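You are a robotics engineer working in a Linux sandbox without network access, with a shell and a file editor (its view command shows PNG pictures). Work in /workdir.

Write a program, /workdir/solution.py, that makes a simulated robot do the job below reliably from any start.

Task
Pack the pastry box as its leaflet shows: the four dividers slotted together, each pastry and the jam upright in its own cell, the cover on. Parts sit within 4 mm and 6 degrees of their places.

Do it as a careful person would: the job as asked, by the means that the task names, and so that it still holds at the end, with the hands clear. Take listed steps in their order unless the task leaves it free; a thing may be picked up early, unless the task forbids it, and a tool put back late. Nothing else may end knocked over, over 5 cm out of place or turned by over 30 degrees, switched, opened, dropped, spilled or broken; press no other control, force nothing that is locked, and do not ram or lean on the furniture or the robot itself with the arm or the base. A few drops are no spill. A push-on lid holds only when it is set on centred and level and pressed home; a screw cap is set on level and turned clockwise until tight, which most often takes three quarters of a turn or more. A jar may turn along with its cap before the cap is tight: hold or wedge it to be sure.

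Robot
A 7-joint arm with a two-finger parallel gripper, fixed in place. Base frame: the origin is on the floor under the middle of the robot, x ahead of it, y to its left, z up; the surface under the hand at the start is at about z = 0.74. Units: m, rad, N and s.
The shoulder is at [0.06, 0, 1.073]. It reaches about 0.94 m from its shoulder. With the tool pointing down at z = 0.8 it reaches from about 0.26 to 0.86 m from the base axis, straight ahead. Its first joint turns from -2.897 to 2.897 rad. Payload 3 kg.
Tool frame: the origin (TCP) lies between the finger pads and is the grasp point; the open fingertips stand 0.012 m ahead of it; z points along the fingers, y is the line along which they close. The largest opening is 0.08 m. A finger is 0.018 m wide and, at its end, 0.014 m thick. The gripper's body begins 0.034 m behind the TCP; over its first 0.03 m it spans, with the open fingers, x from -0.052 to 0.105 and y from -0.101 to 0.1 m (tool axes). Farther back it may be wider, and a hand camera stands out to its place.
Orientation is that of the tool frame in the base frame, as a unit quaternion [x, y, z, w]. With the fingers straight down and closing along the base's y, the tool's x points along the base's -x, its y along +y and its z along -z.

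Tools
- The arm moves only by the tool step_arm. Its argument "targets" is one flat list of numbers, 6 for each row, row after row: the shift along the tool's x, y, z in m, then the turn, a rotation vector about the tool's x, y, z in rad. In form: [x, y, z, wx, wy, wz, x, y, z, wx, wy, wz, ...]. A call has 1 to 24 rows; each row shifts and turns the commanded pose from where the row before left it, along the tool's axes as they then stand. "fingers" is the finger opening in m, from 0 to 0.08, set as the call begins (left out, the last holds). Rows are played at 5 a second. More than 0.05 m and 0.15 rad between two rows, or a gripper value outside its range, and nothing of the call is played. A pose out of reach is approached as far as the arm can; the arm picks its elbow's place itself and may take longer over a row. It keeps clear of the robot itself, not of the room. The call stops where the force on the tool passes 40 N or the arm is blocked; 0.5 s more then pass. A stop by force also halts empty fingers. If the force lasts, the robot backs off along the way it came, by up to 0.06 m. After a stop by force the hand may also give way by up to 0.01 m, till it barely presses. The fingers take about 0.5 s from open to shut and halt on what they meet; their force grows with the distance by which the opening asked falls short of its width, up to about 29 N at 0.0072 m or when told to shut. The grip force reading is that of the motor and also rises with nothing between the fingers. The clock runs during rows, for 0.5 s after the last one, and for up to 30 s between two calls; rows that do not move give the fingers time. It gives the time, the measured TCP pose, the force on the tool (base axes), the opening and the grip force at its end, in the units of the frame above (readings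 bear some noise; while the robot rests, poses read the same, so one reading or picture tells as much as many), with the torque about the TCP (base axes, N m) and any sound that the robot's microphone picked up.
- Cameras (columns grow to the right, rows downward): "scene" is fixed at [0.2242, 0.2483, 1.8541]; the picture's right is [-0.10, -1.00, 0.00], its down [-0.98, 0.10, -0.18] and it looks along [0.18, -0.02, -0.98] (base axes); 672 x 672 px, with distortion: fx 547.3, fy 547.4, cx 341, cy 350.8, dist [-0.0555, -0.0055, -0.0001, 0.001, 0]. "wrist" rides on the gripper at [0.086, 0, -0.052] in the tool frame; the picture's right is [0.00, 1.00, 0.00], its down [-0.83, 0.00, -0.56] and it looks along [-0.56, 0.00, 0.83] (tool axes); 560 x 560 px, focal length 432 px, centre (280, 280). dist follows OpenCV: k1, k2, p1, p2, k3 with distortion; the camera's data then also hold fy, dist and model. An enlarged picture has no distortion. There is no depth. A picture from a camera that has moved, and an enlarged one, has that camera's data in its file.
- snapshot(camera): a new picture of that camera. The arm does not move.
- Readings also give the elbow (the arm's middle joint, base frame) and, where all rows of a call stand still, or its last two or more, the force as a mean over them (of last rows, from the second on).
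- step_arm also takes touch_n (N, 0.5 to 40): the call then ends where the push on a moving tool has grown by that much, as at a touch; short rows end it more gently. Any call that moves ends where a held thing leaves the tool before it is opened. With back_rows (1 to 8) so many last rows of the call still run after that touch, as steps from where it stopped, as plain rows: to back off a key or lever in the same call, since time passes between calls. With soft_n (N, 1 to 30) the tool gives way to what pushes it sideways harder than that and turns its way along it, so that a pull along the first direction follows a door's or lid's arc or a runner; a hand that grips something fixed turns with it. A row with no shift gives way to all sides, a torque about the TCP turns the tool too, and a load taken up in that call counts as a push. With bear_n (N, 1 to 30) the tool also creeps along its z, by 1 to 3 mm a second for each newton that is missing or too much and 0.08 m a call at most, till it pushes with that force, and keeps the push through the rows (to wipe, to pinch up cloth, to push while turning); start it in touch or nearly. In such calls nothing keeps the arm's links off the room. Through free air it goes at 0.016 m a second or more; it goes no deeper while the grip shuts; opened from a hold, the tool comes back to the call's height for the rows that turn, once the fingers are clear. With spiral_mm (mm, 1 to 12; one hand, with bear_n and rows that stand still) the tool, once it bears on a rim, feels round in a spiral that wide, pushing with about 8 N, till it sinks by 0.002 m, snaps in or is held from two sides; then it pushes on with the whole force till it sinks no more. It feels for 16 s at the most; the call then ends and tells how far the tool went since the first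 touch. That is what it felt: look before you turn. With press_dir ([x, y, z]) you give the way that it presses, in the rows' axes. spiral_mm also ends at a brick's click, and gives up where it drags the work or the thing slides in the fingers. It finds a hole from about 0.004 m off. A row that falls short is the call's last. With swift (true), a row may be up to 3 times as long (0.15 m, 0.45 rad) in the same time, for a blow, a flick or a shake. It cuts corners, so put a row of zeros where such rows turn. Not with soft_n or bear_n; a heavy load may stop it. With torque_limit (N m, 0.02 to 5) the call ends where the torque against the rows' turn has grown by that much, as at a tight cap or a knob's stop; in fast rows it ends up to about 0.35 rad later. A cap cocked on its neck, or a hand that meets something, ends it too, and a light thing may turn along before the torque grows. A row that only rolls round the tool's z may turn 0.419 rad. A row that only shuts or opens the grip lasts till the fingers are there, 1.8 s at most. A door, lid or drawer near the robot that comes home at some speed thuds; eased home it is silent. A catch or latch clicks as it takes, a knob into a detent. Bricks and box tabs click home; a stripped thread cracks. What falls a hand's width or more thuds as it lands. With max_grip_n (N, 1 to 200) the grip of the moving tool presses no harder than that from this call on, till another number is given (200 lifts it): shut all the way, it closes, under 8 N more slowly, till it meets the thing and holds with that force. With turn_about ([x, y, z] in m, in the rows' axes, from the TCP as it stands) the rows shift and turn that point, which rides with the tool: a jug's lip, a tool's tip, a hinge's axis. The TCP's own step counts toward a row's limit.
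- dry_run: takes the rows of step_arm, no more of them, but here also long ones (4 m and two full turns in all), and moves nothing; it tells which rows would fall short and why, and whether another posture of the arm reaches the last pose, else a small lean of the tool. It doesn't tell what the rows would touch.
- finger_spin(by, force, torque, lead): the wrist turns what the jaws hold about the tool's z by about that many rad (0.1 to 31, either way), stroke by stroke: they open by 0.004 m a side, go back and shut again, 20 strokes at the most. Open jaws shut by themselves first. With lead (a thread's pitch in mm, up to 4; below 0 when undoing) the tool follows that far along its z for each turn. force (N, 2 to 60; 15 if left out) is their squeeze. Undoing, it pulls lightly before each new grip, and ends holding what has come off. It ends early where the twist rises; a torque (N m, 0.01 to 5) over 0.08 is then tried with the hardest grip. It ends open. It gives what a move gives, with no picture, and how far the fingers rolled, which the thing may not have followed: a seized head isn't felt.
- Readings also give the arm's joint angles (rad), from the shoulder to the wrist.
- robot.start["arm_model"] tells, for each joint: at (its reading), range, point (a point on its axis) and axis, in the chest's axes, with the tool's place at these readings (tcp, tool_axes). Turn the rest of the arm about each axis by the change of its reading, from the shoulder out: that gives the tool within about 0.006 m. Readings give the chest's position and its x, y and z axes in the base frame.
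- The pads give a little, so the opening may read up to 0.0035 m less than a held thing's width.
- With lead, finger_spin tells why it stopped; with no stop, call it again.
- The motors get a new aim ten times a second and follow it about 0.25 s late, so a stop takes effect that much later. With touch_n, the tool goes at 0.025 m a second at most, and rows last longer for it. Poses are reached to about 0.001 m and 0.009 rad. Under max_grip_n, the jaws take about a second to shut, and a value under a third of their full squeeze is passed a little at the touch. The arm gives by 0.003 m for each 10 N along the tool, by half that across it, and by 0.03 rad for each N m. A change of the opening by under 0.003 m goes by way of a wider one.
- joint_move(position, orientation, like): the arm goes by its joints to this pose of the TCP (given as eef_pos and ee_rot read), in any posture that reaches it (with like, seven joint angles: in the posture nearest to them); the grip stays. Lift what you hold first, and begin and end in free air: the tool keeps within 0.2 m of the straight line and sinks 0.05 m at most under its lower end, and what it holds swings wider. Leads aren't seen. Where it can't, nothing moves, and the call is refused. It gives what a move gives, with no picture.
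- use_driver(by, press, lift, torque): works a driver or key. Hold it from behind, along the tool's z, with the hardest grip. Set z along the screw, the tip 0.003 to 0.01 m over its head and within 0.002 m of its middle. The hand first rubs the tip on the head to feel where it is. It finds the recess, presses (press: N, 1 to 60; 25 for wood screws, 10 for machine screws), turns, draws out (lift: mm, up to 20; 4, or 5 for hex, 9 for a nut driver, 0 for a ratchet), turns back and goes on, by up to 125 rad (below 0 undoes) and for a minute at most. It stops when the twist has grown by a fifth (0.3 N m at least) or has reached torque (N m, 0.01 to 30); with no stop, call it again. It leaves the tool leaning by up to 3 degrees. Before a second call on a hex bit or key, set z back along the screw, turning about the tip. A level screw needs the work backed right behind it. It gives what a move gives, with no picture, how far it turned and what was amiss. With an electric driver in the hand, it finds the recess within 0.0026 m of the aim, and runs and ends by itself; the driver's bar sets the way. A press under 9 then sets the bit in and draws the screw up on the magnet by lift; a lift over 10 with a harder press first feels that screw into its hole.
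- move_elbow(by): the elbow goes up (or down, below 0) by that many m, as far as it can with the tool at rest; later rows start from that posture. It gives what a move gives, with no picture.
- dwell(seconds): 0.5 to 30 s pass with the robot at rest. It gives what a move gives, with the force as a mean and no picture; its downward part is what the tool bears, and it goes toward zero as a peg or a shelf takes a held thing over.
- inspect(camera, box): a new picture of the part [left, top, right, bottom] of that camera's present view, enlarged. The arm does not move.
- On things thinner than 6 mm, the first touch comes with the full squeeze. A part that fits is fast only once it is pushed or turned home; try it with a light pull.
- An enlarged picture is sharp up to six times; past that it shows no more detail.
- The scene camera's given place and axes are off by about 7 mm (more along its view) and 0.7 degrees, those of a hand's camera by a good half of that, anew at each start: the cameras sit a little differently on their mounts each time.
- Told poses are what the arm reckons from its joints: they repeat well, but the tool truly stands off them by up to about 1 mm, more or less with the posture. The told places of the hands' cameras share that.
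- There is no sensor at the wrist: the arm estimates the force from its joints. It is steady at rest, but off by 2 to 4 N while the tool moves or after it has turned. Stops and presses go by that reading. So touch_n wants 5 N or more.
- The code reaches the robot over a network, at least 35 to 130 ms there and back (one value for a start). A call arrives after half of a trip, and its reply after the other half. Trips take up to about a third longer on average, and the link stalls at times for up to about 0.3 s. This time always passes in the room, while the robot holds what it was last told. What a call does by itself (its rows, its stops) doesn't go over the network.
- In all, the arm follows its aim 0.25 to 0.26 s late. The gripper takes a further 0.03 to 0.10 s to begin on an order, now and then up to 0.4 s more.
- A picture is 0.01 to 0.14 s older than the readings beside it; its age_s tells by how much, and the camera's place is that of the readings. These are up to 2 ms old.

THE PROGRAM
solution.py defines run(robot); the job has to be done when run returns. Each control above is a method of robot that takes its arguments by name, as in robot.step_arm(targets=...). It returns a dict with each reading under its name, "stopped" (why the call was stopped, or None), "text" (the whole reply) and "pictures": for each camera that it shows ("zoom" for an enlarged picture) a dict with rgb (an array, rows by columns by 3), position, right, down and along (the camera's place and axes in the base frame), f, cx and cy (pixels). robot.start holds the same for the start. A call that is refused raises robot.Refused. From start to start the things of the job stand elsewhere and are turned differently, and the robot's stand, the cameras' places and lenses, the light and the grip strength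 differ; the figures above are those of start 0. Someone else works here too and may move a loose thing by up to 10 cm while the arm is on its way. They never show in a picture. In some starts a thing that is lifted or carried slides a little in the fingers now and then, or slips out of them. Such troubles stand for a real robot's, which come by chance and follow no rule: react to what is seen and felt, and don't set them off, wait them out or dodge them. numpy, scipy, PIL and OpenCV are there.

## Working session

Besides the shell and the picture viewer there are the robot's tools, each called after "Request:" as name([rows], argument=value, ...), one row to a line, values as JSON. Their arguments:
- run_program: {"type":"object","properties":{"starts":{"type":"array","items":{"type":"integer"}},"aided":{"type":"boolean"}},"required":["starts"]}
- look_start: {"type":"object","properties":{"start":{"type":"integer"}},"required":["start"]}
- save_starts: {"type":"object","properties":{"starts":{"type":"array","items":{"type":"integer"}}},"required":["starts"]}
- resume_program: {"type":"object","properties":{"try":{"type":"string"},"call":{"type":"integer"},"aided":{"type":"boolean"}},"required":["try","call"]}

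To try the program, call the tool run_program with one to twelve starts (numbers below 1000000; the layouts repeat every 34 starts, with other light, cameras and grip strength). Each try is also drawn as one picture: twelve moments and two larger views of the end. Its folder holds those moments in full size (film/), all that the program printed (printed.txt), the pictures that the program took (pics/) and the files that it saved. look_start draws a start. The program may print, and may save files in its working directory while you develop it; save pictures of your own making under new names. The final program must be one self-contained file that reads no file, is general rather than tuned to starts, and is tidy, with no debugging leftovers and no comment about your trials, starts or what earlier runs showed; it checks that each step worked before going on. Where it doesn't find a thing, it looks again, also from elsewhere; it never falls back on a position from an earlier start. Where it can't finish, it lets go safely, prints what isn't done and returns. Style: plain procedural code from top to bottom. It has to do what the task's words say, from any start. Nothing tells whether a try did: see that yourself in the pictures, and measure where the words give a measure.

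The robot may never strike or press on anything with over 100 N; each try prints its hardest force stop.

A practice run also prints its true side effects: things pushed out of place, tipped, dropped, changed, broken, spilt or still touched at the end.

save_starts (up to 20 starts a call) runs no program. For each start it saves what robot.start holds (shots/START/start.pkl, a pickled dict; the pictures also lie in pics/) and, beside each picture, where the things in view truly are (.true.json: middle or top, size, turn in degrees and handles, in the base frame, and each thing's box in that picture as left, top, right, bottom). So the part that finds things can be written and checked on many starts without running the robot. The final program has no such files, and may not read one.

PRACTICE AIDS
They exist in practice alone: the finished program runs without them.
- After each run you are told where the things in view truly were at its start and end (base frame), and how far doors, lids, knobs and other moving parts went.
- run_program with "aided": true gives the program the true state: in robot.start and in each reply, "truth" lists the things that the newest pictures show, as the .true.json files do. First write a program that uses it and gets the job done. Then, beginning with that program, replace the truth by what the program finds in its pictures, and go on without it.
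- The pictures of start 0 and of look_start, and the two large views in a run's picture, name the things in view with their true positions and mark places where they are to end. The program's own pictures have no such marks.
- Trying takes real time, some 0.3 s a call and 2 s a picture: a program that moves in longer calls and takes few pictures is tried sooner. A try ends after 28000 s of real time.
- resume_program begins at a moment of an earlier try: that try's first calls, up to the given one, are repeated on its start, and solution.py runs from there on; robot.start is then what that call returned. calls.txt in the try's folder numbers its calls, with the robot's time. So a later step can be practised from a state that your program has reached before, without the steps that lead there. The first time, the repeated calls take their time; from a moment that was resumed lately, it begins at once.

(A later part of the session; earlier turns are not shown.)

```bash
cd /workdir && cat src/p8_scene.py
```

```text
# ---------------------------------------------------------------- keeping track of the things

def survey_counter(job, width=1.0):
    """Views of the counter from high above; each survey looks from other places than the last."""
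    shift, radius, distance = ((0, 0.62, 0.52), (0.25, 0.55, 0.45), (0.1, 0.7, 0.45))[job.surveys % 3]
    job.surveys += 1
    sides = job.side + np.arange(-width - shift, width + 0.3, 0.5)
    set_fingers(job, WIDE)
    views = []
    for side in sides[::-1] if posture(job.tool)[0] > job.side else sides:
        spot = SHOULDER * (1, 1, 0) + radius * level(side) + job.table * Z
        if abs(side) < 2.3 and travel(job, viewpoint(spot, 3.1, 0.65, distance)):
            views.append(look(job))
    return views


def look_round_box(job, box):
    """Views of the box from all sides and at several slants."""
    views, target = [], box.pose[:3, 3] + 0.01 * Z
    for spin, pitch, distance in ((3, 0, 0.3), (3, 0.45, 0.26), (2.2, 0.1, 0.21), (1.5, 0.3, 0.32),
                                  (0.3, -0.1, 0.3), (0, 0.5, 0.26), (-0.6, 0.1, 0.21), (-1.3, 0, 0.3)):
        tool = viewpoint(target, spin, pitch, distance)
        if can_look(job, tool, target) and travel(job, tool):
            views.append(look(job))
    return views


def get_bearings(job):
    """Finds the box, calibrates the camera on it, and then finds all the other things."""
    move(job, [shifted(job.tool, (job.table + 0.4 - job.tool[2, 3]) * Z)])
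    for width in (1.0, 1.0, 1.5, 2.0):
        views = survey_counter(job, width)
        middle = SHOULDER + 0.5 / width * level(job.side)
        job.things, job.neutral = [], np.median([view.usual[1] for view in views])
        discover(job, views, middle, 0.7 * width ** 0.5, ("leaflet", "box", "cover"))
        box = known(job, "box")
        if box is None or (missing(job, "leaflet") and width < 2):
            continue
        close = look_round_box(job, box)
        job.things = [box]
        if calibrate(job, box, close + views) >= 5:
            job.doubt = MM
            read_heading(job, box, close)
            discover(job, views, middle, 0.7 * width ** 0.5, LARGE)
            discover(job, views + close, middle, 0.7 * width ** 0.5, PASTRIES)
            return
        job.mount, job.table = MOUNT, TABLE
    job.things = []
    raise RuntimeError("the box was not found")


def contents(job):
    """The things that are in or on the box."""
    box = known(job, "box")
    return [thing for thing in job.things if box and thing is not box and thing is not job.held
            and np.all(np.abs(apply(inverse(box.pose), thing.pose[:3, 3])[:2]) < INSIDE)]


def lose(job, thing):
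    """Notes that a thing is no longer where it was; the box takes along what it holds."""
    if thing.kind == "box":
        job.riders = contents(job)
        job.things = [other for other in job.things if other not in job.riders]
    job.things.remove(thing)
    job.lost.append(thing)


def refit(job, thing, views, reach=4 * MM):
    """Fits a known thing anew. True if it is seen there, False if it is gone, None if that can't be told."""
    before, riders = thing.pose, contents(job) if thing.kind == "box" else []
    fit(job, thing, views, reach)
    if thing.match < 0.5 or thing.seen < 0.08:
        thing.pose = before
        return False if thing.seen > 0.5 and thing.match < 0.4 else None
    for rider in riders:
        rider.pose = thing.pose @ inverse(before) @ rider.pose
    return True


def refresh(job, views, around, reach=0.2):
    """Fits the loose things near a place anew, and loses those that are gone."""
    loose = [thing for thing in job.things
             if thing is not job.held and thing.kind != "leaflet" and thing not in contents(job)]
    for thing in sorted(loose, key=lambda thing: -MODELS[thing.kind].size):
        if spread(thing.pose, around) < reach + MODELS[thing.kind].size and refit(job, thing, views) is False:
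            lose(job, thing)


def check_contents(job, views):
    """Fits the pastries in the box anew, and loses those that are not where they were laid."""
    for thing in contents(job):
        if thing.kind in PASTRIES and refit(job, thing, views, 6 * MM) is False:
            lose(job, thing)


def take_stock(job, views, middle, reach, kinds):
    """Adds what the views show of the missing things, the box first."""
    if missing(job, "box"):
        discover(job, views, middle, reach, ["box"])
        box, old = known(job, "box"), next(thing for thing in job.lost if thing.kind == "box")
        if box is None:
            return
        if box.pose[:3, 0] @ old.pose[:3, 0] < 0:
            box.pose = turned_round(box.pose)
        for rider in job.riders:
            rider.pose = box.pose @ inverse(old.pose) @ rider.pose
        job.things += job.riders
    discover(job, views, middle, reach, list(kinds) + [thing.kind for thing in job.lost])
    job.lost = [thing for thing in job.lost if missing(job, thing.kind)]


def search_at(job, place, kinds):
    """Looks for the missing things of these kinds around a place."""
    views, rack = overlook(job, place, 0.34, 2), known(job, "rack")
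    refresh(job, views, pose(place))
    check_contents(job, views)
    if set(kinds) & set(DIVIDERS) and rack and spread(rack.pose, pose(place)) < 0.08:
        job.things.remove(rack)
        discover(job, views, place, 0.2, ["rack"])
        job.things += [rack] * missing(job, "rack")
    take_stock(job, views, place, 0.25, kinds)


def find_missing(job, kind):
    """Looks where things were last seen, then at the rack or in the box, then all over the counter."""
    def wanted():
        return [other for other in ("box", kind) if missing(job, other)] + [thing.kind for thing in job.lost]

    if not job.held:
        set_fingers(job, WIDE)
    for thing in list(job.lost):
        if missing(job, thing.kind):
            search_at(job, thing.pose[:3, 3], [thing.kind])
    if kind in DIVIDERS and missing(job, kind) and known(job, "rack"):
        search_at(job, known(job, "rack").pose[:3, 3], DIVIDERS)
    if wanted() and not job.held:
        if job.lost and known(job, "box"):
            search_at(job, known(job, "box").pose[:3, 3], wanted())
        if wanted():
            take_stock(job, survey_counter(job), SHOULDER + 0.5 * level(job.side), 0.7, wanted() + list(PASTRIES))
    job.things += [thing for thing in job.lost if thing.kind in ("pan", "rack")]
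    job.lost = [thing for thing in job.lost if missing(job, thing.kind)]
```

```bash
cd /workdir && cat src/p9_job.py
```

```text
# ---------------------------------------------------------------- taking and laying

HOVER = 0.07
GENTLE = 6


def holding(job):
    """The grip that the fingers really have on their load."""
    return SimpleNamespace(held=inverse(job.hold), width=job.gap)


def in_pads(kind, hold):
    """Where a thing sits in the tool's frame once the pads have closed on it."""
    if kind in PASTRIES:
        return hold
    face = np.eye(3)[np.argmax(np.abs(hold[1, :3]))]
    normal = hold[:3, :3] @ face
    return pose(axes=swing(normal, np.sign(normal[1]) * Y)) @ hold @ pose(-(normal @ hold[:3, 3]) * face)


def raised(job, tool):
    """The pose straight above this one in which the hand carries its load."""
    parts = corners(tool @ job.hold, MODELS[job.held.kind].blocks), corners(tool, HAND)
    return shifted(tool, (job.table + CARRY - np.vstack(parts)[:, 2].min()) * Z)


def way_out(job):
    """The least shift from which a pastry rises clear of what overhangs it."""
    load, blocks = job.held, MODELS[job.held.kind].blocks

    def worth(shift):
        rising = min(room_of(job, shifted(load.pose, shift + rise * MM * Z), blocks, [load]) for rise in (3, 10, 17, 24))
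        beside = room_for_hand(job, shifted(job.tool, shift), job.gap, [load]) + 3 * MM
        return min(rising, beside, 4 * MM) - 0.2 * np.linalg.norm(shift)

    shifts = [far * MM * level(angle) + MM * Z for far in (0, 4, 8, 12, 16) for angle in np.arange(8) * np.pi / 4]
    return max(shifts, key=worth) if load.kind in PASTRIES else 0 * Z


def feel_down(job, tool):
    """Goes to a pose until something is touched; a stop that was for no touch does not come twice."""
    for _ in range(2):
        move(job, [tool], touch_n=GENTLE)
        if apart(job.tool, tool)[0] < 3 * MM:
            return True
    return False


def approach(job, plan, views):
    """Comes to hover over the planned grip, looking at the thing until its place is sure."""
    thing, grip, take = plan.thing, plan.grip, plan.take
    for _ in range(3):
        aim = thing.pose
        if not travel(job, shifted(aim @ grip.pose, HOVER * take.way)):
            return None
        views = views + [look(job)]
        there = refit(job, thing, views[-1:], 6 * MM)
        if there is False or (there is None and not refit(job, thing, views, 6 * MM)):
            lose(job, thing)
            return None
        if thing.kind in DIVIDERS:
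            refit(job, thing, views, 2 * MM)
        for other in job.things:
            if other.kind in ("pan", "cover") and other is not thing and spread(other.pose, aim) < 0.25:
                refit(job, other, views, 2 * MM)
        take = taking(job, thing, grip)
        far, angle = apart(aim, thing.pose)
        if take is None or (far < 3 * MM and angle < 0.1):
            break
    return take


def take_hold(job, thing, width, true):
    """Shuts the fingers on the thing and lifts it; tells whether they hold it."""
    set_fingers(job, 0, GENTLE if thing.kind in PASTRIES else 2 * GENTLE if is_flat(thing) else 200)
    less, more = (2, 1) if thing.kind not in PASTRIES else (5, 5) if true else (12, 8)
    if not width - less * MM < job.gap < width + more * MM:
        return False
    job.gripped, planned = look(job), thing.pose
    if thing.kind in PASTRIES:
        refit(job, thing, [job.gripped], (6 if true else 12) * MM)
        if true and apart(planned, thing.pose)[1] < 0.1:
            thing.pose = pose(thing.pose[:3, 3], between(planned, thing.pose, 0.5)[:3, :3])
    job.held, job.hold = thing, in_pads(thing.kind, inverse(measured(job)) @ thing.pose)
    aside = shifted(job.tool, way_out(job))
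    move(job, [aside, raised(job, aside)], 1)
    return True


def pick_up(job, plan, views):
    """Takes the thing as planned; tells whether the fingers hold it."""
    thing, grip = plan.thing, plan.grip
    take = approach(job, plan, views)
    if take is None:
        return False
    if is_upright(thing) and thing not in contents(job):
        thing.origin = thing.pose
    tool = thing.pose @ grip.pose
    move(job, [shifted(tool, HOVER * take.way)], 0, fingers=float(take.gap))
    set_fingers(job, take.gap)
    if feel_down(job, tool):
        if is_flat(thing):
            move(job, [shifted(tool, -3.5 * MM * Z)])
        if take_hold(job, thing, grip.width, grip.true):
            return job.held is not None
        set_fingers(job, take.gap)
    thing.spoilt.append(tool)
    move(job, [shifted(job.tool, HOVER * take.way)])
    return False


def check_hold(job, view):
    """Sees whether a pastry has slid between the pads, and notes where it sits now; tells how far it went."""
    if job.held.kind not in PASTRIES:
        return 0
    slide, job.gripped = slide_between(job, job.gripped, view), view
    job.hold = slide @ job.hold
    job.held.pose = measured(job) @ job.hold
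    return np.linalg.norm(apply(slide, 10 * MM * Z) - 10 * MM * Z) + 0.02 * apart(slide, np.eye(4))[1]


def check_box(job, view):
    """Fits the box anew, or finds it again; tells whether this view was enough."""
    box = known(job, "box")
    if refit(job, box, [view], 5 * MM):
        return True
    if not refit(job, box, overlook(job, box.pose[:3, 3])):
        lose(job, box)
        find_missing(job, "box")
    return False


def hover_over(job, aim):
    """Carries the load to above its goal and lines it up there; gives the way to lay it, or None."""
    thing, lay = job.held, None
    for _ in range(5):
        goal = aim() if job.held else None
        last, lay = lay, goal is not None and laying(job, thing, holding(job), goal)
        if not lay:
            break
        if last and apart(last.tool, lay.tool)[0] < 3 * MM and apart(last.tool, lay.tool)[1] < 0.05:
            return lay
        if not travel(job, raised(job, lay.tool)):
            break
        view, box = look(job), known(job, "box")
        check_hold(job, view)
        if box and thing.kind != "cover" and spread(box.pose, lay.end) < 0.1 and not check_box(job, view):
            lay = None
    return None


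def lower(job, lay):
    """Lowers the load onto its seat, feeling about for slots; tells whether it got there."""
    soft, box = job.held.kind in PASTRIES, known(job, "box")
    boxed = box and spread(box.pose, lay.end) < 0.1
    slack = 15 * MM if soft and not boxed else 6 * MM
    move(job, [shifted(lay.tool, (job.tool[2, 3] - lay.tool[2, 3]) * Z)], 1)
    for along, across in [(0, 0)] if soft else [(0, 0), (1, 0), (-1, 0), (0, 1), (0, -1), (2, 0), (-2, 0)]:
        tool = shifted(lay.tool, lay.end[:3, :3] @ (along, across, 0) * 1.2 * MM)
        if along or across:
            move(job, [shifted(job.tool, 5 * MM * Z), shifted(tool, (job.tool[2, 3] + 5 * MM - tool[2, 3]) * Z)], 1)
        move(job, [shifted(tool, (0 if soft else -1.5 * MM) * Z)], touch_n=GENTLE)
        short = job.tool[2, 3] - tool[2, 3]
        if job.held and short < slack:
            if not soft:
                move(job, [shifted(job.tool, -short * Z)], 1)
            elif boxed and check_hold(job, look(job)) > 3.5 * MM:
                break
            return job.held is not None
        if job.held is None or short > 32 * MM:
            break
    move(job, [shifted(job.tool, 0.04 * Z)])
    return False


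def let_go(job, gap):
    """Opens the fingers and rises clear of what they held."""
    thing, job.held = job.held, None
    set_fingers(job, gap)
    move(job, [shifted(job.tool, HOVER * Z)])
    return thing


def check_laid(job, thing):
    """Sees where a thing has come to rest, and loses it if it does not stand as it was laid."""
    for close in (True, False) if thing.kind in PASTRIES else (False,):
        if not close:
            set_fingers(job, WIDE)
        views = [look(job)] if close else overlook(job, thing.pose[:3, 3], 0.28)
        if thing in contents(job) and thing.kind != "cover":
            refit(job, known(job, "box"), views, 3 * MM)
        if refit(job, thing, views, 7 * MM) and thing.match > (0.62 if thing.kind in PASTRIES else 0.5):
            return
    lose(job, thing)


def lay_down(job, aim):
    """Brings the load to its goal and sees where it has come to rest; tells whether it let go there."""
    for _ in range(3):
        lay = hover_over(job, aim)
        if lay is None:
            break
        if lower(job, lay):
            thing = let_go(job, lay.gap)
            thing.pose = pose(np.r_[thing.pose[:2, 3], lay.end[2, 3]],
                              swing(thing.pose[:3, :3] @ lay.end[2, :3], Z) @ thing.pose[:3, :3])
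            check_laid(job, thing)
            return True
    return False


def stand_up(job, spot):
    """Drops a flat divider against the rack's rails, tips it upright between the fingers and lifts it."""
    thing, lay = job.held, hover_over(job, lambda: spot)
    if lay is None:
        return
    feel_down(job, lay.tool)
    if job.held is None:
        return
    job.held = None
    set_fingers(job, 26 * MM)
    foot = np.r_[spot[:2, 3], job.table] + 0.8 * MM * spot[:3, 2]
    thing.pose = pose(foot + 10 * MM * Z, swing(spot[:3, 2], Z) @ spot[:3, :3])
    low, deep, high = (pose(foot + (12 + tips) * MM * Z, lay.tool[:3, :3]) for tips in (1.5, 5, 14))
    move(job, [shifted(job.tool, 5 * MM * Z), high], fingers=36 * MM)
    feel_down(job, deep)
    move(job, [low])
    set_fingers(job, 0, GENTLE)
    set_fingers(job, 0)
    move(job, [high])
    move(job, [deep], touch_n=GENTLE)
    set_fingers(job, 7 * MM)
    if not (feel_down(job, deep) and take_hold(job, thing, 3 * MM, True)):
        let_go(job, 26 * MM)
        lose(job, thing)


def set_down_here(job):
    """Lowers the load until it touches something, and lets go of it."""
    lowest = corners(job.held.pose, MODELS[job.held.kind].blocks)[:, 2].min()
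    move(job, [shifted(job.tool, (job.table - lowest) * Z)], touch_n=GENTLE)
    if job.held:
        lose(job, let_go(job, job.gap + 8 * MM))


def put_away(job):
    """Sets the load down on a free place, or back where it came from."""
    thing = job.held
    if thing.kind not in PASTRIES and thing.origin is not None:
        lay_down(job, lambda: thing.origin)
    for tilt in TILTS if thing.kind in PASTRIES else [0]:
        if job.held and (spot := parking(job, thing, holding(job), None, tilt)) is not None:
            lay_down(job, lambda: spot)
    if job.held:
        set_down_here(job)


# ---------------------------------------------------------------- the job

def places_in_box():
    """What goes where in the box's frame, in the leaflet's order."""
    places = [("long divider", pose((0, s * CELL[1] / 2, FLOOR + 10 * MM))) for s in (1, -1)]
    places += [("short divider", pose((s * CELL[0] / 2, 0, FLOOR + 10 * MM), turn(np.pi / 2 * Z))) for s in (-1, 1)]
    for row, kinds in enumerate(ROWS):
        places += [(kind, pose(CELL * (column - 1, 1 - row, 0) + FLOOR * Z)) for column, kind in enumerate(kinds)]
    return [SimpleNamespace(kind=kind, pose=where, tries=0, mends=0)
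            for kind, where in places + [("cover", pose(2 * MM * Z))]]


def goal_of(job, place):
    return known(job, "box").pose @ place.pose if known(job, "box") else None


def occupant(job, place):
    """The thing of the right kind that stands in or close to this place, if there is one."""
    return next((thing for thing in contents(job) if thing.kind == place.kind and is_upright(thing)
                 and apart(thing.pose, goal_of(job, place))[0] < 15 * MM), None)


def misfit(job, place):
    """How far a place's occupant is off, as a share of the 4 mm and 6 degrees that are allowed."""
    thing = occupant(job, place)
    if thing is None:
        return np.inf
    local, period = inverse(goal_of(job, place)) @ thing.pose, MODELS[thing.kind].period
    twist = abs(wrap(bearing(local[:3, 0]), period)) if period else 0
    angle = np.hypot(twist, np.arccos(np.clip(local[2, 2], -1, 1)))
    return max(np.linalg.norm(local[:3, 3]) / (4 * MM), angle / np.radians(6))


def next_place(job):
    """The first place that is empty or worth mending; the more mends have failed, the more is let pass."""
    return next((place for place in job.places if misfit(job, place) > (0.75, 1, 1, 1, 99)[min(place.mends, 4)]), None)


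def next_move(job, place):
    """A plan toward filling a place. What has fallen into the box comes first."""
    packed, there = [occupant(job, other) for other in job.places], occupant(job, place)
    loose = [thing for thing in job.things if thing.kind in PASTRIES + DIVIDERS and thing not in packed]
    strays = [thing for thing in loose if thing in contents(job)]
    own = [there] if there else [thing for thing in job.things if thing.kind == place.kind and thing not in packed]
    if strays:
        own = [thing for thing in own if thing in strays]
        loose += [thing for thing in packed if thing and thing.kind in PASTRIES]
    return (best_plan(job, own, goal_of(job, place))
            or side_step(job, own or strays, goal_of(job, place) if own else None, loose))


def fill(job, place):
    """One move toward filling a place in the box."""
    place.mends += occupant(job, place) is not None
    plan, lost = next_move(job, place), len(job.lost)
    if plan is None:
        for thing in job.things:
            thing.spoilt = []
        return
    set_fingers(job, WIDE)
    views = overlook(job, plan.thing.pose[:3, 3], spin=posture(plan.thing.pose @ plan.grip.pose)[3])
    refresh(job, views, plan.thing.pose)
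    if is_flat(plan.thing):
        read_slots(job, plan.thing, views)
    plan = next_move(job, place) if len(job.lost) == lost else None
    if plan is None:
        return
    thing, spot, tumbled = plan.thing, plan.spot, not is_upright(plan.thing)
    if pick_up(job, plan, views) and is_flat(thing):
        stand_up(job, spot)
        spot, tumbled = None, False
    if job.held:
        lay_down(job, lambda: goal_of(job, place) if spot is None else spot)
        if job.held:
            put_away(job)
        if tumbled and thing in job.things:
            lose(job, thing)


def look_over_box(job):
    """Makes sure of the box and of all the pastries in it before they are covered."""
    box = known(job, "box")
    set_fingers(job, WIDE)
    views = overlook(job, box.pose[:3, 3], 0.3, 2)
    if refit(job, box, views, 5 * MM):
        check_contents(job, views)
    else:
        lose(job, box)


def run(robot):
    scene = robot.start["pictures"]["scene"]
    aim = scene["position"] + np.array(scene["along"]) * (TABLE - scene["position"][2]) / scene["along"][2]
    job = SimpleNamespace(robot=robot, reading=robot.start, gap=robot.start["finger_gap"],
                          held=None, hold=None, gripped=None, things=[], lost=[], riders=[], places=places_in_box(),
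                          side=bearing(aim - SHOULDER), surveys=0, mount=MOUNT, doubt=4 * MM, table=TABLE, neutral=0.0)
    job.tool = measured(job)
    try:
        get_bearings(job)
        for kind in PASTRIES + ("cover",):
            if missing(job, kind):
                find_missing(job, kind)
        while place := next_place(job):
            place.tries += 1
            if place.tries > 12:
                raise RuntimeError(f"the {place.kind} did not get into its place")
            if job.lost or missing(job, place.kind):
                find_missing(job, place.kind)
            if place.kind == "cover" and known(job, "box") and not occupant(job, place):
                look_over_box(job)
            if known(job, "box") and next_place(job) is place:
                fill(job, place)
    except (RuntimeError, ValueError, robot.Refused) as trouble:
        print("Stopped:", trouble)
        if job.held:
            set_down_here(job)
    undone = [place.kind for place in job.places if misfit(job, place) > 1]
    print("Not in place: " + ", ".join(undone) if undone else "The box is packed.")
```

```bash
cd /workdir && cat dev/hook.py dev/build.py dev/ed.py dev/replay.py dev/lab.py dev/sum.py dev/pics.py dev/land.py dev/t37.py
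```

```text
# ======== debug hook (development only) ========
import pickle, time, traceback, os
_NAMES={'pastry box':'box','box cover':'cover','pastry pan':'pan','leaflet':'leaflet','long divider':'long divider','short divider':'short divider','mini chocolate roll':'chocolate roll','mini cinnamon swirl':'swirl','mini croissant':'croissant','mini brioche':'brioche','mini jam pot':'jam'}
_D=SimpleNamespace(log=[],out=None,truth=[],job=None,t=0,n=0,depth=0,t0=time.time(),prev=[],fresh=None)
def _say(*a):
    _D.out.write('%3d %4.0f '%(_D.n,_D.t)+'  '*_D.depth+' '.join(str(x) for x in a)+'\n'); _D.out.flush()
def _r(v,k=1): return '['+' '.join('%.*f'%(k,x) for x in np.ravel(v))+']'
def _centre(t):
    h={'box':12.3,'cover':39,'pan':12.5,'chocolate roll':15.5,'swirl':15,'croissant':16,'brioche':19.5,'jam':21}.get(t.kind,0)
    return apply(t.pose,h*MM*Z) if t.kind!='leaflet' else t.pose[:3,3]+unit(t.pose[:3,1]*(1,1,0))*.0965
def _err(t):
    T=[u for u in _D.truth or [] if _NAMES.get(u['name'])==t.kind]
    if not T: return ''
    c=_centre(t); u=min(T,key=lambda u:np.linalg.norm(c-u['centre'])); per=MODELS[t.kind].period
    if t.kind in('box','cover'): per=2*np.pi
    e=(c-u['centre'])*1000
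    if t.kind=='leaflet': e[2]=0
    return 'err'+_r(e,0)+(' %.0fdeg'%np.degrees(wrap(bearing(t.pose[:3,0])-np.radians(u['yaw']),per)) if per else '')+(' tilt%d'%u['tilt'] if u['tilt']%180 else '')
def _th(t): return '%s@%s m%.2f s%.2f %s'%(t.kind[:5],_r(t.pose[:3,3]*1000,0),t.match,t.seen,_err(t))
class _Proxy:
    def __init__(s,robot):
        s._r=robot; s.start=robot.start; s.Refused=robot.Refused; _D.log.append(('start',{},s._slim(robot.start)))
    def _slim(s,r):
        r=dict(r); r['pictures']={k:dict(p,rgb=cv2.imencode('.png',p['rgb'])[1]) for k,p in r.get('pictures',{}).items()}; return r
    def __getattr__(s,name):
        def call(**k):
            r=getattr(s._r,name)(**k); _D.n+=1; _D.t=r.get('t',_D.t); _D.log.append((name,k,s._slim(r)))
            if r.get('stopped'): _say('STOP',r['stopped'][:70],_r(r.get('eef_pos',[]),4),_r(r.get('wrist_force',[])),r.get('finger_gap'))
            if 'out of reach' in r.get('text','') and name!='move_elbow': _say('OUT',[l[:150] for l in r['text'].split('\n') if 'out of reach' in l],r['joint angles'])
            snd=[l for l in r.get('text','').split('\n') if 'sound' in l or 'heard' in l or 'thud' in l]
            if snd: _say('SOUND',snd)
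            if r.get('truth'):
                _D.truth=r['truth']
                for u in r['truth']:
                    if u['name'] not in _NAMES: continue
                    same=[p for p in _D.prev if p['name']==u['name']]
                    p=min(same,key=lambda p:np.linalg.norm(np.array(p['centre'])-u['centre']),default=None)
                    d=np.linalg.norm(np.array(p['centre'])-u['centre']) if p else 9
                    if d>.0025:
                        if len(same)>=COUNTS[_NAMES[u['name']]]+(u['name']=='leaflet'):
                            h=_D.job.held if _D.job else None
                            if not(h and h.kind==_NAMES[u['name']]) and (d>.0045 and _D.fresh!=_NAMES[u['name']] or u['name']=='pastry box'): _say('TRUE',u['name'],'now',u['centre'],u['yaw'],u['tilt'],'nearest old %.0f mm'%(d*1000))
                        _D.prev.append(u)
            return r
        return call
def _wrap(name,before=None,after=None,nest=True):
    f=globals()[name]
    def g(*a,**k):
        if a and hasattr(a[0],'things'): _D.job=a[0]
        if before: _say(name,before(*a,**k))
        t=time.time(); _D.depth+=nest
        try: r=f(*a,**k)
        finally: _D.depth-=nest
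        if after: _say('=',name,after(r,*a,**k),'(%.0fs)'%(time.time()-t) if time.time()-t>4 else '')
        return r
    globals()[name]=g
def _plan(p):
    g=p.grip.pose; tip=apply(g,7*MM*Z); st=posture(p.thing.pose@g)
    return '%s u%.0f tip%.0f across%.0f lean%.0f spin%.1f r%.2f cost%.1f gap%.0f %s%s'%(_th(p.thing),tip[0]/MM,tip[2]/MM-5,np.degrees(bearing(g[:3,1]))%180,np.degrees(np.linalg.norm(st[4:])),st[3],st[1],p.cost,p.take.gap/MM,'' if is_upright(p.thing) else 'TUMBLED%.0f '%np.degrees(np.arccos(p.thing.pose[2,2])),'' if p.spot is None else 'PARK'+_r(p.spot[:2,3],3)+' t%.0f'%np.degrees(np.arccos(min(1,p.spot[2,2]))))
def _admit(job,guesses,least,f=admit):
    old=list(job.things); f(job,guesses,least)
    for t in job.things:
        if not any(t is o for o in old): _say('found',_th(t),'' if is_upright(t) or t.kind=='leaflet' else 'TUMBLED%.0f'%np.degrees(np.arccos(t.pose[2,2])))
admit=_admit
def _refit(job,thing,views,reach=4*MM,f=refit):
    b=thing.pose; r=f(job,thing,views,reach)
    import inspect as _i
    who=_i.stack()[1].function
    if who!='refresh' or r is False or apart(b,thing.pose)[0]>2*MM: _say('refit',who,r,_th(thing),'moved %.1f %.1f'%(apart(b,thing.pose)[0]/MM,np.degrees(apart(b,thing.pose)[1])))
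    return r
refit=_refit
def _check_hold(job,view,f=check_hold):
    r=f(job,view)
    if job.held.kind in PASTRIES: _say('hold',_th(job.held),'gap %.1f'%(job.reading['finger_gap']/MM),'CHANGED %.1f'%(r/MM) if r else '')
    return r
check_hold=_check_hold
def _route(job,goal,f=route):
    p=f(job,goal); room=min(room_on_way(job,t) for t in p)
    if room<0.004: _say('TIGHT route %.1f'%(room/MM))
    return p
route=_route
_wrap('calibrate',None,lambda r,job,box,views:'%d of %d table %.4f mount %s %s'%(r,len(views),job.table,_r((job.mount[:3,3]-MOUNT[:3,3])/MM),_th(box)))
_wrap('get_bearings',None,lambda r,job:'missing %s'%[k for k in COUNTS if missing(job,k)])
_wrap('fill',lambda job,p:'%d %s ---------- real %.0fs'%([q is p for q in job.places].index(True),p.kind,time.time()-_D.t0))
_wrap('find_missing',lambda job,k:'%s lost %s'%(k,[t.kind for t in job.lost]),lambda r,job,k:[k for k in COUNTS if missing(job,k)])
_wrap('pick_up',lambda job,p,v:_plan(p),lambda r,job,p,v:'%s gap %.1f'%(r,job.reading['finger_gap']/MM))
_wrap('lower',None,lambda r,job,lay:'%s drop %.1f off %s F %s'%(r,lay.drop/MM,_r((measured(job)[:3,3]-lay.tool[:3,3])/MM),_r(job.reading['wrist_force'])),False)
def _mis(job,t):
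    for p in job.places:
        if occupant(job,p) is t:
            l=inverse(goal_of(job,p))@t.pose
            return 'misfit %.2f off %s %.1f'%(misfit(job,p),_r(l[:3,3]/MM),np.degrees(wrap(bearing(l[:3,0]),MODELS[t.kind].period or 1e-9)))
    return 'aside'
def way_out(job,f=way_out):
    r=f(job)
    if np.hypot(*r[:2])>MM: _say('WAYOUT',_r(r/MM))
    return r
_wrap('stand_up',None,lambda r,job,s:'%s gap %.1f %s'%(bool(job.held),job.reading['finger_gap']/MM,_th(job.held) if job.held else ''))
_wrap('set_down_here',lambda job:'')
_wrap('look_over_box',None,lambda r,job:' '.join('%.2f'%misfit(job,p) for p in job.places[:-1]))
_wrap('check_laid',None,lambda r,job,t:'%s %s'%(_th(t),_mis(job,t)))
_f=let_go
def let_go(job,gap):
    _D.fresh=job.held.kind; return _f(job,gap)
_f2=fill
def fill(job,i):
    _D.fresh=None; return _f2(job,i)
_wrap('lose',lambda job,t:_th(t))
_wrap('put_away',lambda job:'held')
_wrap('side_step',None,lambda r,*a:bool(r))
def _verdict(T):
    B=[u for u in T if u['name']=='pastry box']
    if not B: B=[u for u in _D.prev if u['name']=='pastry box'][-1:]
    b=pose(np.r_[B[0]['centre'][:2],.74],turn(np.radians(B[0]['yaw'])*Z)); out=[]
    for p in places_in_box():
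        g=b@p.pose; C=[u for u in (_D.last if p.kind!='cover' else T) if _NAMES.get(u['name'])==p.kind]
        g=(_D.lastbox if p.kind!='cover' else b)@p.pose
        if not C: out.append('%s?'%p.kind[:3]); continue
        u=min(C,key=lambda u:np.linalg.norm(u['centre'][:2]-g[:2,3])); per=MODELS[p.kind].period
        d=np.linalg.norm(u['centre'][:2]-g[:2,3])/MM; a=abs(np.degrees(wrap(np.radians(u['yaw'])-bearing(g[:3,0]),per))) if per else 0; tl=min(u['tilt'],180-u['tilt']) if p.kind in DIVIDERS else u['tilt']
        if d>2.6 or a>3.5 or tl>3: out.append('%s %.1fmm %.0fdeg t%d'%(p.kind[:3],d,a,tl))
    return out
def look_over_box(job,f=look_over_box):
    f(job); _D.last=_D.truth; B=[u for u in _D.truth if u['name']=='pastry box']
    if B: _D.lastbox=pose(np.r_[B[0]['centre'][:2],.74],turn(np.radians(B[0]['yaw'])*Z))
_run=run
def run(robot):
    _D.out=open('debug.txt','w')
    try: _run(_Proxy(robot))
    except Exception: _say(traceback.format_exc()); print(traceback.format_exc()[-600:])
    finally:
        try: _say('TRUTH',_verdict(_D.truth))
        except Exception as e: _say('TRUTH ?',e)
        _say('END real %.0fs'%(time.time()-_D.t0))
        if type(robot).__name__!='Fake': pickle.dump(_D.log,open('calls.pkl','wb'))
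import glob,sys
s='\n\n'.join(open(f).read().rstrip('\n')+'\n' for f in sorted(glob.glob('/workdir/src/p*.py')))
if 'debug' in sys.argv: s+=open('/workdir/dev/hook.py').read()
if 'exp' in sys.argv: s+=open('/workdir/dev/xlib.py').read()
for a in sys.argv[1:]:
    if a.endswith('.py'): s+='\n'+open(a).read()
open('/workdir/solution.py','w').write(s); compile(s,'solution.py','exec'); print(len(s.split('\n')),'lines')
def sub(path,*pairs):
    p='/workdir/'+path; s=open(p).read()
    for a,b in zip(pairs[::2],pairs[1::2]):
        assert s.count(a)==1,(path,s.count(a),a[:80])
        s=s.replace(a,b)
    open(p,'w').write(s)
def between(path,a,b,new):
    p='/workdir/'+path; s=open(p).read(); i=s.index(a); j=s.index(b,i+1) if b else len(s)
    open(p,'w').write(s[:i]+new+s[j:])
# usage: exec after lab.py; replay(run_dir, stop_at_call) -> job at that call (raises Stop inside)
class Stop(BaseException): pass
class Fake:
    replay=1
    class Refused(Exception): pass
    def __init__(s,d,stop=10**9):
        s.L=pickle.load(open(d+'/calls.pkl','rb')); s.i=0; s.stop=stop; s.start=s.full(s.L[0][2])
    def full(s,r):
        r=dict(r); r['pictures']={k:dict(p,rgb=cv2.imdecode(p['rgb'],1)) for k,p in r.get('pictures',{}).items()}; return r
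    def __getattr__(s,name):
        def call(**k):
            s.i+=1
            if s.i>s.stop or s.i>=len(s.L): raise Stop()
            n,k0,r=s.L[s.i]
            if n!=name: print('DIVERGED at',s.i,n,name); raise Stop()
            return s.full(r)
        return call
def rundir(x): return '/workdir/runs/'+x if os.path.isdir('/workdir/runs/'+x) else sorted(glob.glob('/workdir/runs/%s*'%x))[-1] if not os.path.isdir(x) else x
def views_of(d):
    """dict call number -> view (with rgb, truth)"""
    L=pickle.load(open(rundir(d)+'/calls.pkl','rb')); V={}; last=L[0][2]
    for i,(n,k,r) in enumerate(L):
        if 'eef_pos' in r: last=r
        if n=='snapshot' and 'wrist' in r['pictures']:
            p=dict(r['pictures']['wrist']); p['rgb']=cv2.imdecode(p['rgb'],1)
            v=new_view(p,last['eef_pos'],last['finger_gap']); v.rgb=p['rgb']; v.truth=r.get('truth'); v.n=i; V[i]=v
    return V
def job_of(d,V=None):
    """job calibrated from the run's first views, using truth for the box's start"""
    V=V or views_of(d); first=[V[k] for k in sorted(V)[:13]]
    T=[]
    for v in first:
        for t in v.truth or []:
            if not any(t['name']==u['name'] and np.linalg.norm(np.array(t['centre'])-u['centre'])<.003 for u in T): T.append(t)
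    T=true_things(T); box=[t for t in T if t.kind=='box'][0]
    job=SimpleNamespace(mount=MOUNT.copy(),things=[],doubt=.004,table=.74,mistakes=[],held=None,lost=[],neutral=np.median([v.usual[1] for v in first[:5]]))
    b=new_thing('box',box.pose.copy()); job.q=calibrate(job,b,first); job.doubt=.001; job.box=b
    return job,V,T
import glob, pickle, sys, time, os
for _f in sorted(glob.glob('/workdir/src/p*.py')): exec(compile(open(_f).read(),_f,'exec'))
np.set_printoptions(precision=4,suppress=True,linewidth=200)
NAMES={'pastry box':'box','box cover':'cover','pastry pan':'pan','leaflet':'leaflet','long divider':'long divider','short divider':'short divider','mini chocolate roll':'chocolate roll','mini cinnamon swirl':'swirl','mini croissant':'croissant','mini brioche':'brioche','mini jam pot':'jam'}
def true_things(truth):
    out=[]
    for t in truth:
        k=NAMES.get(t['name'])
        if not k: continue
        c=np.array(t['centre']); R=turn(np.radians(t['yaw'])*Z)
        if k in DIVIDERS:
            P=pose(c,R@turn(np.pi/2*X) if 45<t['tilt']<135 else R)
        elif k=='leaflet': P=pose([c[0],c[1],.74]-R[:,1]*.0965,R)@MODELS[k].rests[0]
        else: P=pose([c[0],c[1],t['foot_top_z'][0]],R)
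        out.append(new_thing(k,P))
    S=sorted([t for t in out if t.kind=='short divider'],key=lambda t:np.hypot(t.pose[0,3]-.06,t.pose[1,3]))
    if len(S)==2 and abs(spread(S[0].pose,S[1].pose)-.03)<.003 and S[0].pose[2,3]<.7525:
        y=unit(S[1].pose[:3,3]-S[0].pose[:3,3]); a=bearing(S[0].pose[:3,0]); y2=level(a+np.pi/2)
        if y2@y<0: y2=-y2
        c=(S[0].pose[:3,3]+S[1].pose[:3,3])/2-.03*y2; c[2]=.74
        out.append(new_thing('rack',pose(c,np.c_[np.cross(y2,Z),y2,Z])))
    return out
def load(path):
    L=pickle.load(open(path,'rb')); V=[]; T=[]
    for l in L:
        for t in l['truth'] or []:
            if not any(t['name']==u['name'] and np.linalg.norm(np.array(t['centre'])-u['centre'])<.003 for u in T): T.append(t)
        if l['tag']=='scene' or l['pic']['position'][2]>1.35: continue
        v=new_view(l['pic'],l['pose'][0],l['gap']); v.tag=l['tag']; v.rgb=l['pic']['rgb']; V.append(v)
    job=SimpleNamespace(mount=MOUNT.copy(),things=[],doubt=.004,table=.74,mistakes=[],neutral=np.median([v.usual[1] for v in V if v.tag=='survey'] or [.17]))
    return job,V,true_things(T)
def calibrated(path):
    job,V,T=load(path); box=[t for t in T if t.kind=='box'][0]; b=new_thing('box',box.pose.copy())
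    job.q=calibrate(job,b,[v for v in V if v.tag in('cal','survey')]); job.doubt=.001; job.table=b.pose[2,3]; job.box=b
    return job,V,T
def draw(job,view,things,scale=1,crop=None,size=None,base=None):
    im=(view.rgb if base is None else base)[:,:,::-1].copy(); o=np.zeros(2)
    if crop is not None:
        c=project(job,view,crop[0][None])[0]; r=crop[1]*view.f/np.linalg.norm(crop[0]-eye(job,view)[:3,3]); scale=size/(2*r); o=c-r
        im=cv2.warpAffine(im,np.array([[scale,0,-o[0]*scale],[0,scale,-o[1]*scale]]),(size,size),flags=cv2.INTER_CUBIC)
    elif scale!=1: im=cv2.warpAffine(im,np.array([[scale,0,0],[0,scale,0.]]),(int(560*scale),)*2,flags=cv2.INTER_LINEAR)
    for t in things:
        rows=visible_edges(job,t,view); ok=in_sight(job,view,rows[:,:3],t)
        for p in (project(job,view,rows[ok,:3])-o)*scale: cv2.circle(im,tuple(np.int32(p*8)),8,(255,255,0),-1,cv2.LINE_AA,3)
    return im
def sheet(path,ims,cols):
    ims=list(ims)
    while len(ims)%cols: ims.append(np.zeros_like(ims[0]))
    cv2.imwrite(path,np.vstack([np.hstack(ims[i:i+cols]) for i in range(0,len(ims),cols)]))
def label(im,s):
    cv2.putText(im,s,(3,13),0,0.45,(255,255,255),1,cv2.LINE_AA); return im
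def err(t,u):
    per=MODELS[t.kind].period
    return np.round(np.r_[(t.pose[:3,3]-u.pose[:3,3])*1000,np.degrees(wrap(bearing(t.pose[:3,0])-bearing(u.pose[:3,0]),per)) if per else 0],1)
exec(open('/workdir/dev/replay.py').read())
import sys,glob,re,pickle,numpy as np
exec(open('/workdir/dev/lab.py').read())
W=int(os.environ.get('W',125)); N=int(os.environ.get('N',14))
def final(d):
    try: L=pickle.load(open(d+'/calls.pkl','rb'))
    except Exception: return ''
    return ''
for d in sorted(sum([glob.glob('/workdir/runs/%s*'%a) for a in sys.argv[1:]],[])):
    if not os.path.exists(d+'/debug.txt'): continue
    T=open(d+'/debug.txt').read().split('\n'); out=[]; fills=0
    for l in T:
        s=re.sub(r'\s+',' ',l).strip(); b=s.split(' ',2)[-1]
        if b.startswith('fill'): fills+=1; continue
        e=re.search(r'err\[(\S+) (\S+) (\S+)\]',b); big=e and max(abs(float(x)) for x in e.groups())>3
        m=re.search(r'misfit (\S+)',b)
        if (b.startswith(('TRUE','OUT','SOUND','TIGHT','lose','put_away','Trace','File','= side_step False','= stand_up','set_down','TRUTH','WAYOUT')) or 'Error' in l or (b.startswith('STOP') and 'changed by as much' not in b) or 'CHANGED' in b or 'PARK' in b or 'TUMBLED' in b or 'SLID' in b
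            or b.startswith(('= pick_up False','= lower False')) or (b.startswith('found') and big and not b.startswith(('found leaf','found pan'))) or (m and .7<float(m.group(1))<5) or (b.startswith('= check_laid') and big)
            or (b.startswith('= get_bearings') and "['long divider', 'short divider']" not in b) or (b.startswith('= find_missing') and not b.startswith('= find_missing []'))):
            line=s.split(' ')[0]+' '+b[:W]
            if not out or out[-1].split(' ',1)[1]!=line.split(' ',1)[1]: out.append(line)
    print('==',os.path.basename(d),'fills',fills,T[-2][-16:],open(d+'/printed.txt').read().strip()[:60].replace('\n',' '))
    for l in out[:N]: print('  ',l)
    if len(out)>N: print('   ... %d more'%(len(out)-N))
# python dev/pics.py RUN size call... -> view/a.png (plain pictures)
import sys; exec(open('/workdir/dev/lab.py').read())
V=views_of(sys.argv[1]); S=int(sys.argv[2]); ims=[]
for c in sys.argv[3:]:
    k=min((k for k in V if k>=int(c)),default=max(V)); ims.append(label(cv2.resize(V[k].rgb[:,:,::-1],(S,S),interpolation=cv2.INTER_AREA).copy(),str(k)))
sheet('/workdir/view/a.png',ims,min(len(ims),max(1,1400//S)))
import glob,re,sys,collections,numpy as np
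S=collections.defaultdict(list)
for d in sorted(sum([glob.glob('/workdir/runs/%s*/debug.txt'%a) for a in sys.argv[1:]],[])):
    for l in open(d):
        m=re.search(r'  pick_up (\w+)[ ]?@.* tip(\S+) across(\S+) lean(\S+)',l)
        if m: k=m.group(1); cur=(k,m.group(2),int(m.group(3))%180 if k in('choco','crois') else 0,int(m.group(4)))
        m=re.search(r'= lower True drop (\S+) off \[(\S+) (\S+) (\S+)\]',l)
        if m: low=[float(x) for x in m.groups()]
        m=re.search(r'= check_laid.*misfit (\S+) off \[(\S+) (\S+) \S+\] (\S+)',l)
        if m: S[cur[:3]].append([float(x) for x in m.groups()[1:]]+[low[0],np.hypot(*low[1:3]),cur[3]])
for k in sorted(S):
    A=np.array(S[k]); print(k,len(A),'drop %.0f'%A[:,3].mean(),'track %.1f'%A[:,4].mean(),'mean',A[:,:3].mean(0).round(1),'sd',A[:,:3].std(0).round(1),'worst',[tuple(a[[0,1,2,5]].tolist()) for a in A[np.argsort(-np.hypot(A[:,0],A[:,1]))[:3]]])
# divider fits against truth: approach view (pre-grasp) and hover view (1 DOF in hand)
exec(open('/workdir/dev/lab.py').read())
import re
res={}
for d in sorted(sum([glob.glob('/workdir/runs/%s*/calls.pkl'%a) for a in sys.argv[1:]],[])):
    d=os.path.dirname(d); V=views_of(d); job,V,T=job_of(d,V); job.table=job.box.pose[2,3]; rng=np.random.default_rng(0)
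    lines=open(d+'/debug.txt').read().split('\n'); kind=None
    for l in lines:
        m=re.search(r'pick_up (long|short|\w+)',l)
        if m and '= pick' not in l: kind=m.group(1)+' divider'; done=set()
        if kind not in DIVIDERS: continue
        what='pre' if 'refit approach' in l and kind[:4] in l else 'hand' if 'check_box' in l else None
        if not what or what in done: continue
        done.add(what); v=V[int(l.split()[0])]; T2=true_things(v.truth)
        C=[t for t in T2 if t.kind==kind and not is_flat(t)]
        if not C: continue
        t=min(C,key=lambda t:np.linalg.norm(t.pose[:3,3]-(v.tool[:3,3]-(0.07 if what=='pre' else 0)*Z)))
        job.things=[u for u in T2 if u is not t and u.kind!='leaflet']; e=[]
        for s in (-2,0,2):
            P=shifted(t.pose,(job.table-.74)*Z+(job.box.pose[:3,3]-[u for u in T if u.kind=='box'][0].pose[:3,3])*(1,1,0))
            if what=='hand': P=v.tool@in_pads(kind,inverse(v.tool)@P)
            g=new_thing(kind,P@pose(s*MM*X))
            fit(job,g,[v],6*MM) if what=='pre' else fit(job,g,[v],5*MM,np.r_[P[:3,0],0,0,0][None])
            e.append((g.pose[:3,3]-P[:3,3])@P[:3,0]*np.sign(P[:3,0]@v.tool[:3,0])/MM)
        u=abs(apply(inverse(v.tool),t.pose[:3,3])[0])/MM*np.sign(apply(inverse(v.tool),t.pose[:3,3])[0])
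        res.setdefault((kind,what),[]).append(e+[u,g.match])
for k,A in sorted(res.items()):
    A=np.array(A); print(k,len(A),'mean %.1f sd %.1f'%(A[:,:3].mean(),A[:,:3].std()),'bad',[a.round(1).tolist() for a in A if np.abs(a[:3]).max()>1.6])
```

```bash
cd /workdir && cut -c1-150 runs/021_start0/debug.txt | sed -n 18,75p; python dev/pics.py 021_start0 460 68 92 106 110 124 130
```

```text
 32   60 = get_bearings missing ['long divider', 'short divider'] (227s)
 32   60 find_missing long divider lost []
 38  102   found rack@[325 608 740] m0.90 s1.00  
 38  102   found short@[357 640 752] m0.84 s0.85 err[-0 0 -0] 0deg 
 38  102   found long @[288 581 752] m0.83 s0.88 err[-1 -0 -0] 0deg 
 38  102   found long @[315 598 752] m0.82 s0.88 err[-0 -0 -0] -0deg 
 38  102   found short@[336 619 752] m0.76 s0.84 err[-0 -0 -0] 0deg 
 38  102 = find_missing [] (32s)
 38  102 fill 0 long divider ---------- real 259s
 41  108   pick_up long @[288 581 752] m0.87 s0.85 err[-1 0 -0] 0deg u0 tip-1 across90 lean0 spin1.2 r0.62 cost0.6 gap14 
 43  112     refit approach True long @[288 581 752] m0.80 s0.88 err[-1 0 -0] 0deg moved 0.2 0.0
 43  112     refit approach True long @[288 581 752] m0.86 s0.89 err[-1 0 -0] 0deg moved 0.0 0.0
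 43  112     refit approach True cover@[150 500 740] m0.70 s0.50 err[-0 0 -0] -0deg moved 0.0 0.1
 50  122   = pick_up True gap 2.1 (11s)
 52  124   refit check_box True box@[475 412 740] m0.98 s0.51 err[-0 0 0] 0deg moved 0.3 0.1
 54  128   STOP stopped in row 4: the force on the tool changed by as much as was aske [0.4936 0.4306 0.7642] [0.7 -0.7 0.4] 0.0021
 55  130   = lower True drop 0.0 off [0.3 -0.6 0.1] F [0.2 0.1 -0.3] (4s)
 60  137     refit check_laid True box@[475 412 740] m0.91 s0.88 err[0 -0 0] 0deg moved 0.4 0.0
 60  137     refit check_laid True long @[494 430 753] m0.80 s0.85 err[-0 0 -0] 0deg moved 0.1 0.0
 60  137   = check_laid long @[494 430 753] m0.80 s0.85 err[-0 0 -0] 0deg misfit 0.16 off [0.6 -0.3 0.0] -0.0 
 60  137 fill 1 long divider ---------- real 294s
 63  141   pick_up long @[314 597 752] m0.81 s0.88 err[-1 -1 -0] -0deg u0 tip-1 across90 lean0 spin1.2 r0.65 cost0.6 gap14 
 65  145     refit approach True long @[315 598 752] m0.66 s0.89 err[-0 -0 -0] 0deg moved 0.4 0.1
 65  145     refit approach True long @[315 597 752] m0.76 s0.89 err[-0 -1 -0] -0deg moved 0.2 0.0
 65  145     refit approach True cover@[150 500 740] m0.67 s0.37 err[-0 0 -0] -0deg moved 0.0 0.0
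 72  155   = pick_up True gap 2.1 (10s)
 74  158   refit check_box True box@[475 412 740] m0.98 s0.38 err[-0 0 0] 0deg moved 0.3 0.0
 76  162   STOP stopped in row 4: the force on the tool changed by as much as was aske [0.4571 0.3937 0.7642] [-1.5 0.3 -1.3] 0.0021
 77  163   = lower True drop 0.0 off [0.7 0.8 0.0] F [-1.4 0.1 -1.1] (5s)
 82  170     refit check_laid True box@[475 412 740] m0.78 s0.81 err[0 -0 0] 0deg moved 0.3 0.1
 82  170     refit check_laid True long @[456 394 753] m0.67 s0.88 err[-1 0 -0] 0deg moved 0.5 0.0
 82  170   = check_laid long @[456 394 753] m0.67 s0.88 err[-1 0 -0] 0deg misfit 0.24 off [-0.6 0.8 -0.0] 0.1 
 82  170 fill 2 short divider ---------- real 325s
 85  175   pick_up short@[357 640 752] m0.81 s0.85 err[0 -0 -0] -0deg u0 tip-5 across90 lean0 spin1.2 r0.71 cost0.0 gap14 
 87  178     refit approach True short@[358 639 752] m0.85 s0.92 err[1 -1 -0] 0deg moved 0.5 0.0
 87  178     refit approach True short@[358 639 752] m0.84 s0.92 err[1 -1 -0] 0deg moved 0.1 0.0
 94  188   = pick_up True gap 2.3 (10s)
 98  195   refit check_box True box@[475 412 740] m0.82 s0.31 err[0 0 0] 0deg moved 0.2 0.0
100  198   STOP stopped in row 2: the force on the tool changed by as much as was aske [0.4525 0.4346 0.7680] [-1.4 -1.5 1.4] 0.0023
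100  198   TRUE long divider now [0.453, 0.39, 0.744] -45.0 90 nearest old 11 mm
102  201   STOP stopped in row 2: the force on the tool changed by as much as was aske [0.4530 0.4331 0.7623] [0.9 -0.3 0.7] 0.0023
103  202   = lower True drop 0.0 off [0.1 -1.3 2.6] F [-0.2 -1.0 6.6] (9s)
110  212     refit check_laid True box@[474 412 740] m0.83 s0.69 err[-1 -0 0] 0deg moved 0.8 0.2
110  212     refit check_laid True short@[452 432 753] m0.83 s0.69 err[-1 -1 -2] -0deg tilt178 moved 0.5 0.5
110  212   = check_laid short@[452 432 753] m0.83 s0.69 err[-1 -1 -2] -0deg tilt178 misfit 0.43 off [-1.4 -1.1 0.0] -0.4 (6s)
110  212 fill 3 short divider ---------- real 367s
113  218   pick_up short@[336 618 752] m0.83 s0.85 err[0 -1 -0] 0deg u0 tip-5 across90 lean12 spin1.2 r0.68 cost0.6 gap14 
115  222     refit approach True short@[335 619 752] m0.73 s0.85 err[-1 -0 -0] 0deg moved 1.2 0.0
115  222     refit approach True short@[335 619 752] m0.73 s0.85 err[-1 0 -0] 0deg moved 0.0 0.0
115  222     refit approach True cover@[150 500 740] m0.64 s0.27 err[-0 0 -0] -0deg moved 0.0 0.0
122  232   = pick_up True gap 2.3 (10s)
124  236   refit check_box True box@[475 412 740] m0.82 s0.32 err[-0 -0 0] 0deg moved 0.1 0.1
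126  240   STOP stopped in row 3: the force on the tool changed by as much as was aske [0.4977 0.3897 0.7625] [-0.7 -1.0 1.2] 0.0023
127  240   = lower True drop 0.0 off [0.0 -0.4 2.4] F [-2.1 -1.3 4.5] (6s)
132  248     refit check_laid True box@[474 411 740] m0.74 s0.63 err[-1 -1 0] 0deg moved 0.3 0.0
132  248     refit check_laid True short@[496 388 753] m0.79 s0.75 err[-1 -1 -2] 0deg tilt178 moved 0.9 0.0
132  248   = check_laid short@[496 388 753] m0.79 s0.75 err[-1 -1 -2] 0deg tilt178 misfit 0.33 off [-1.2 -0.5 -0.0] -0.1 
132  248 fill 4 croissant ---------- real 399s
```

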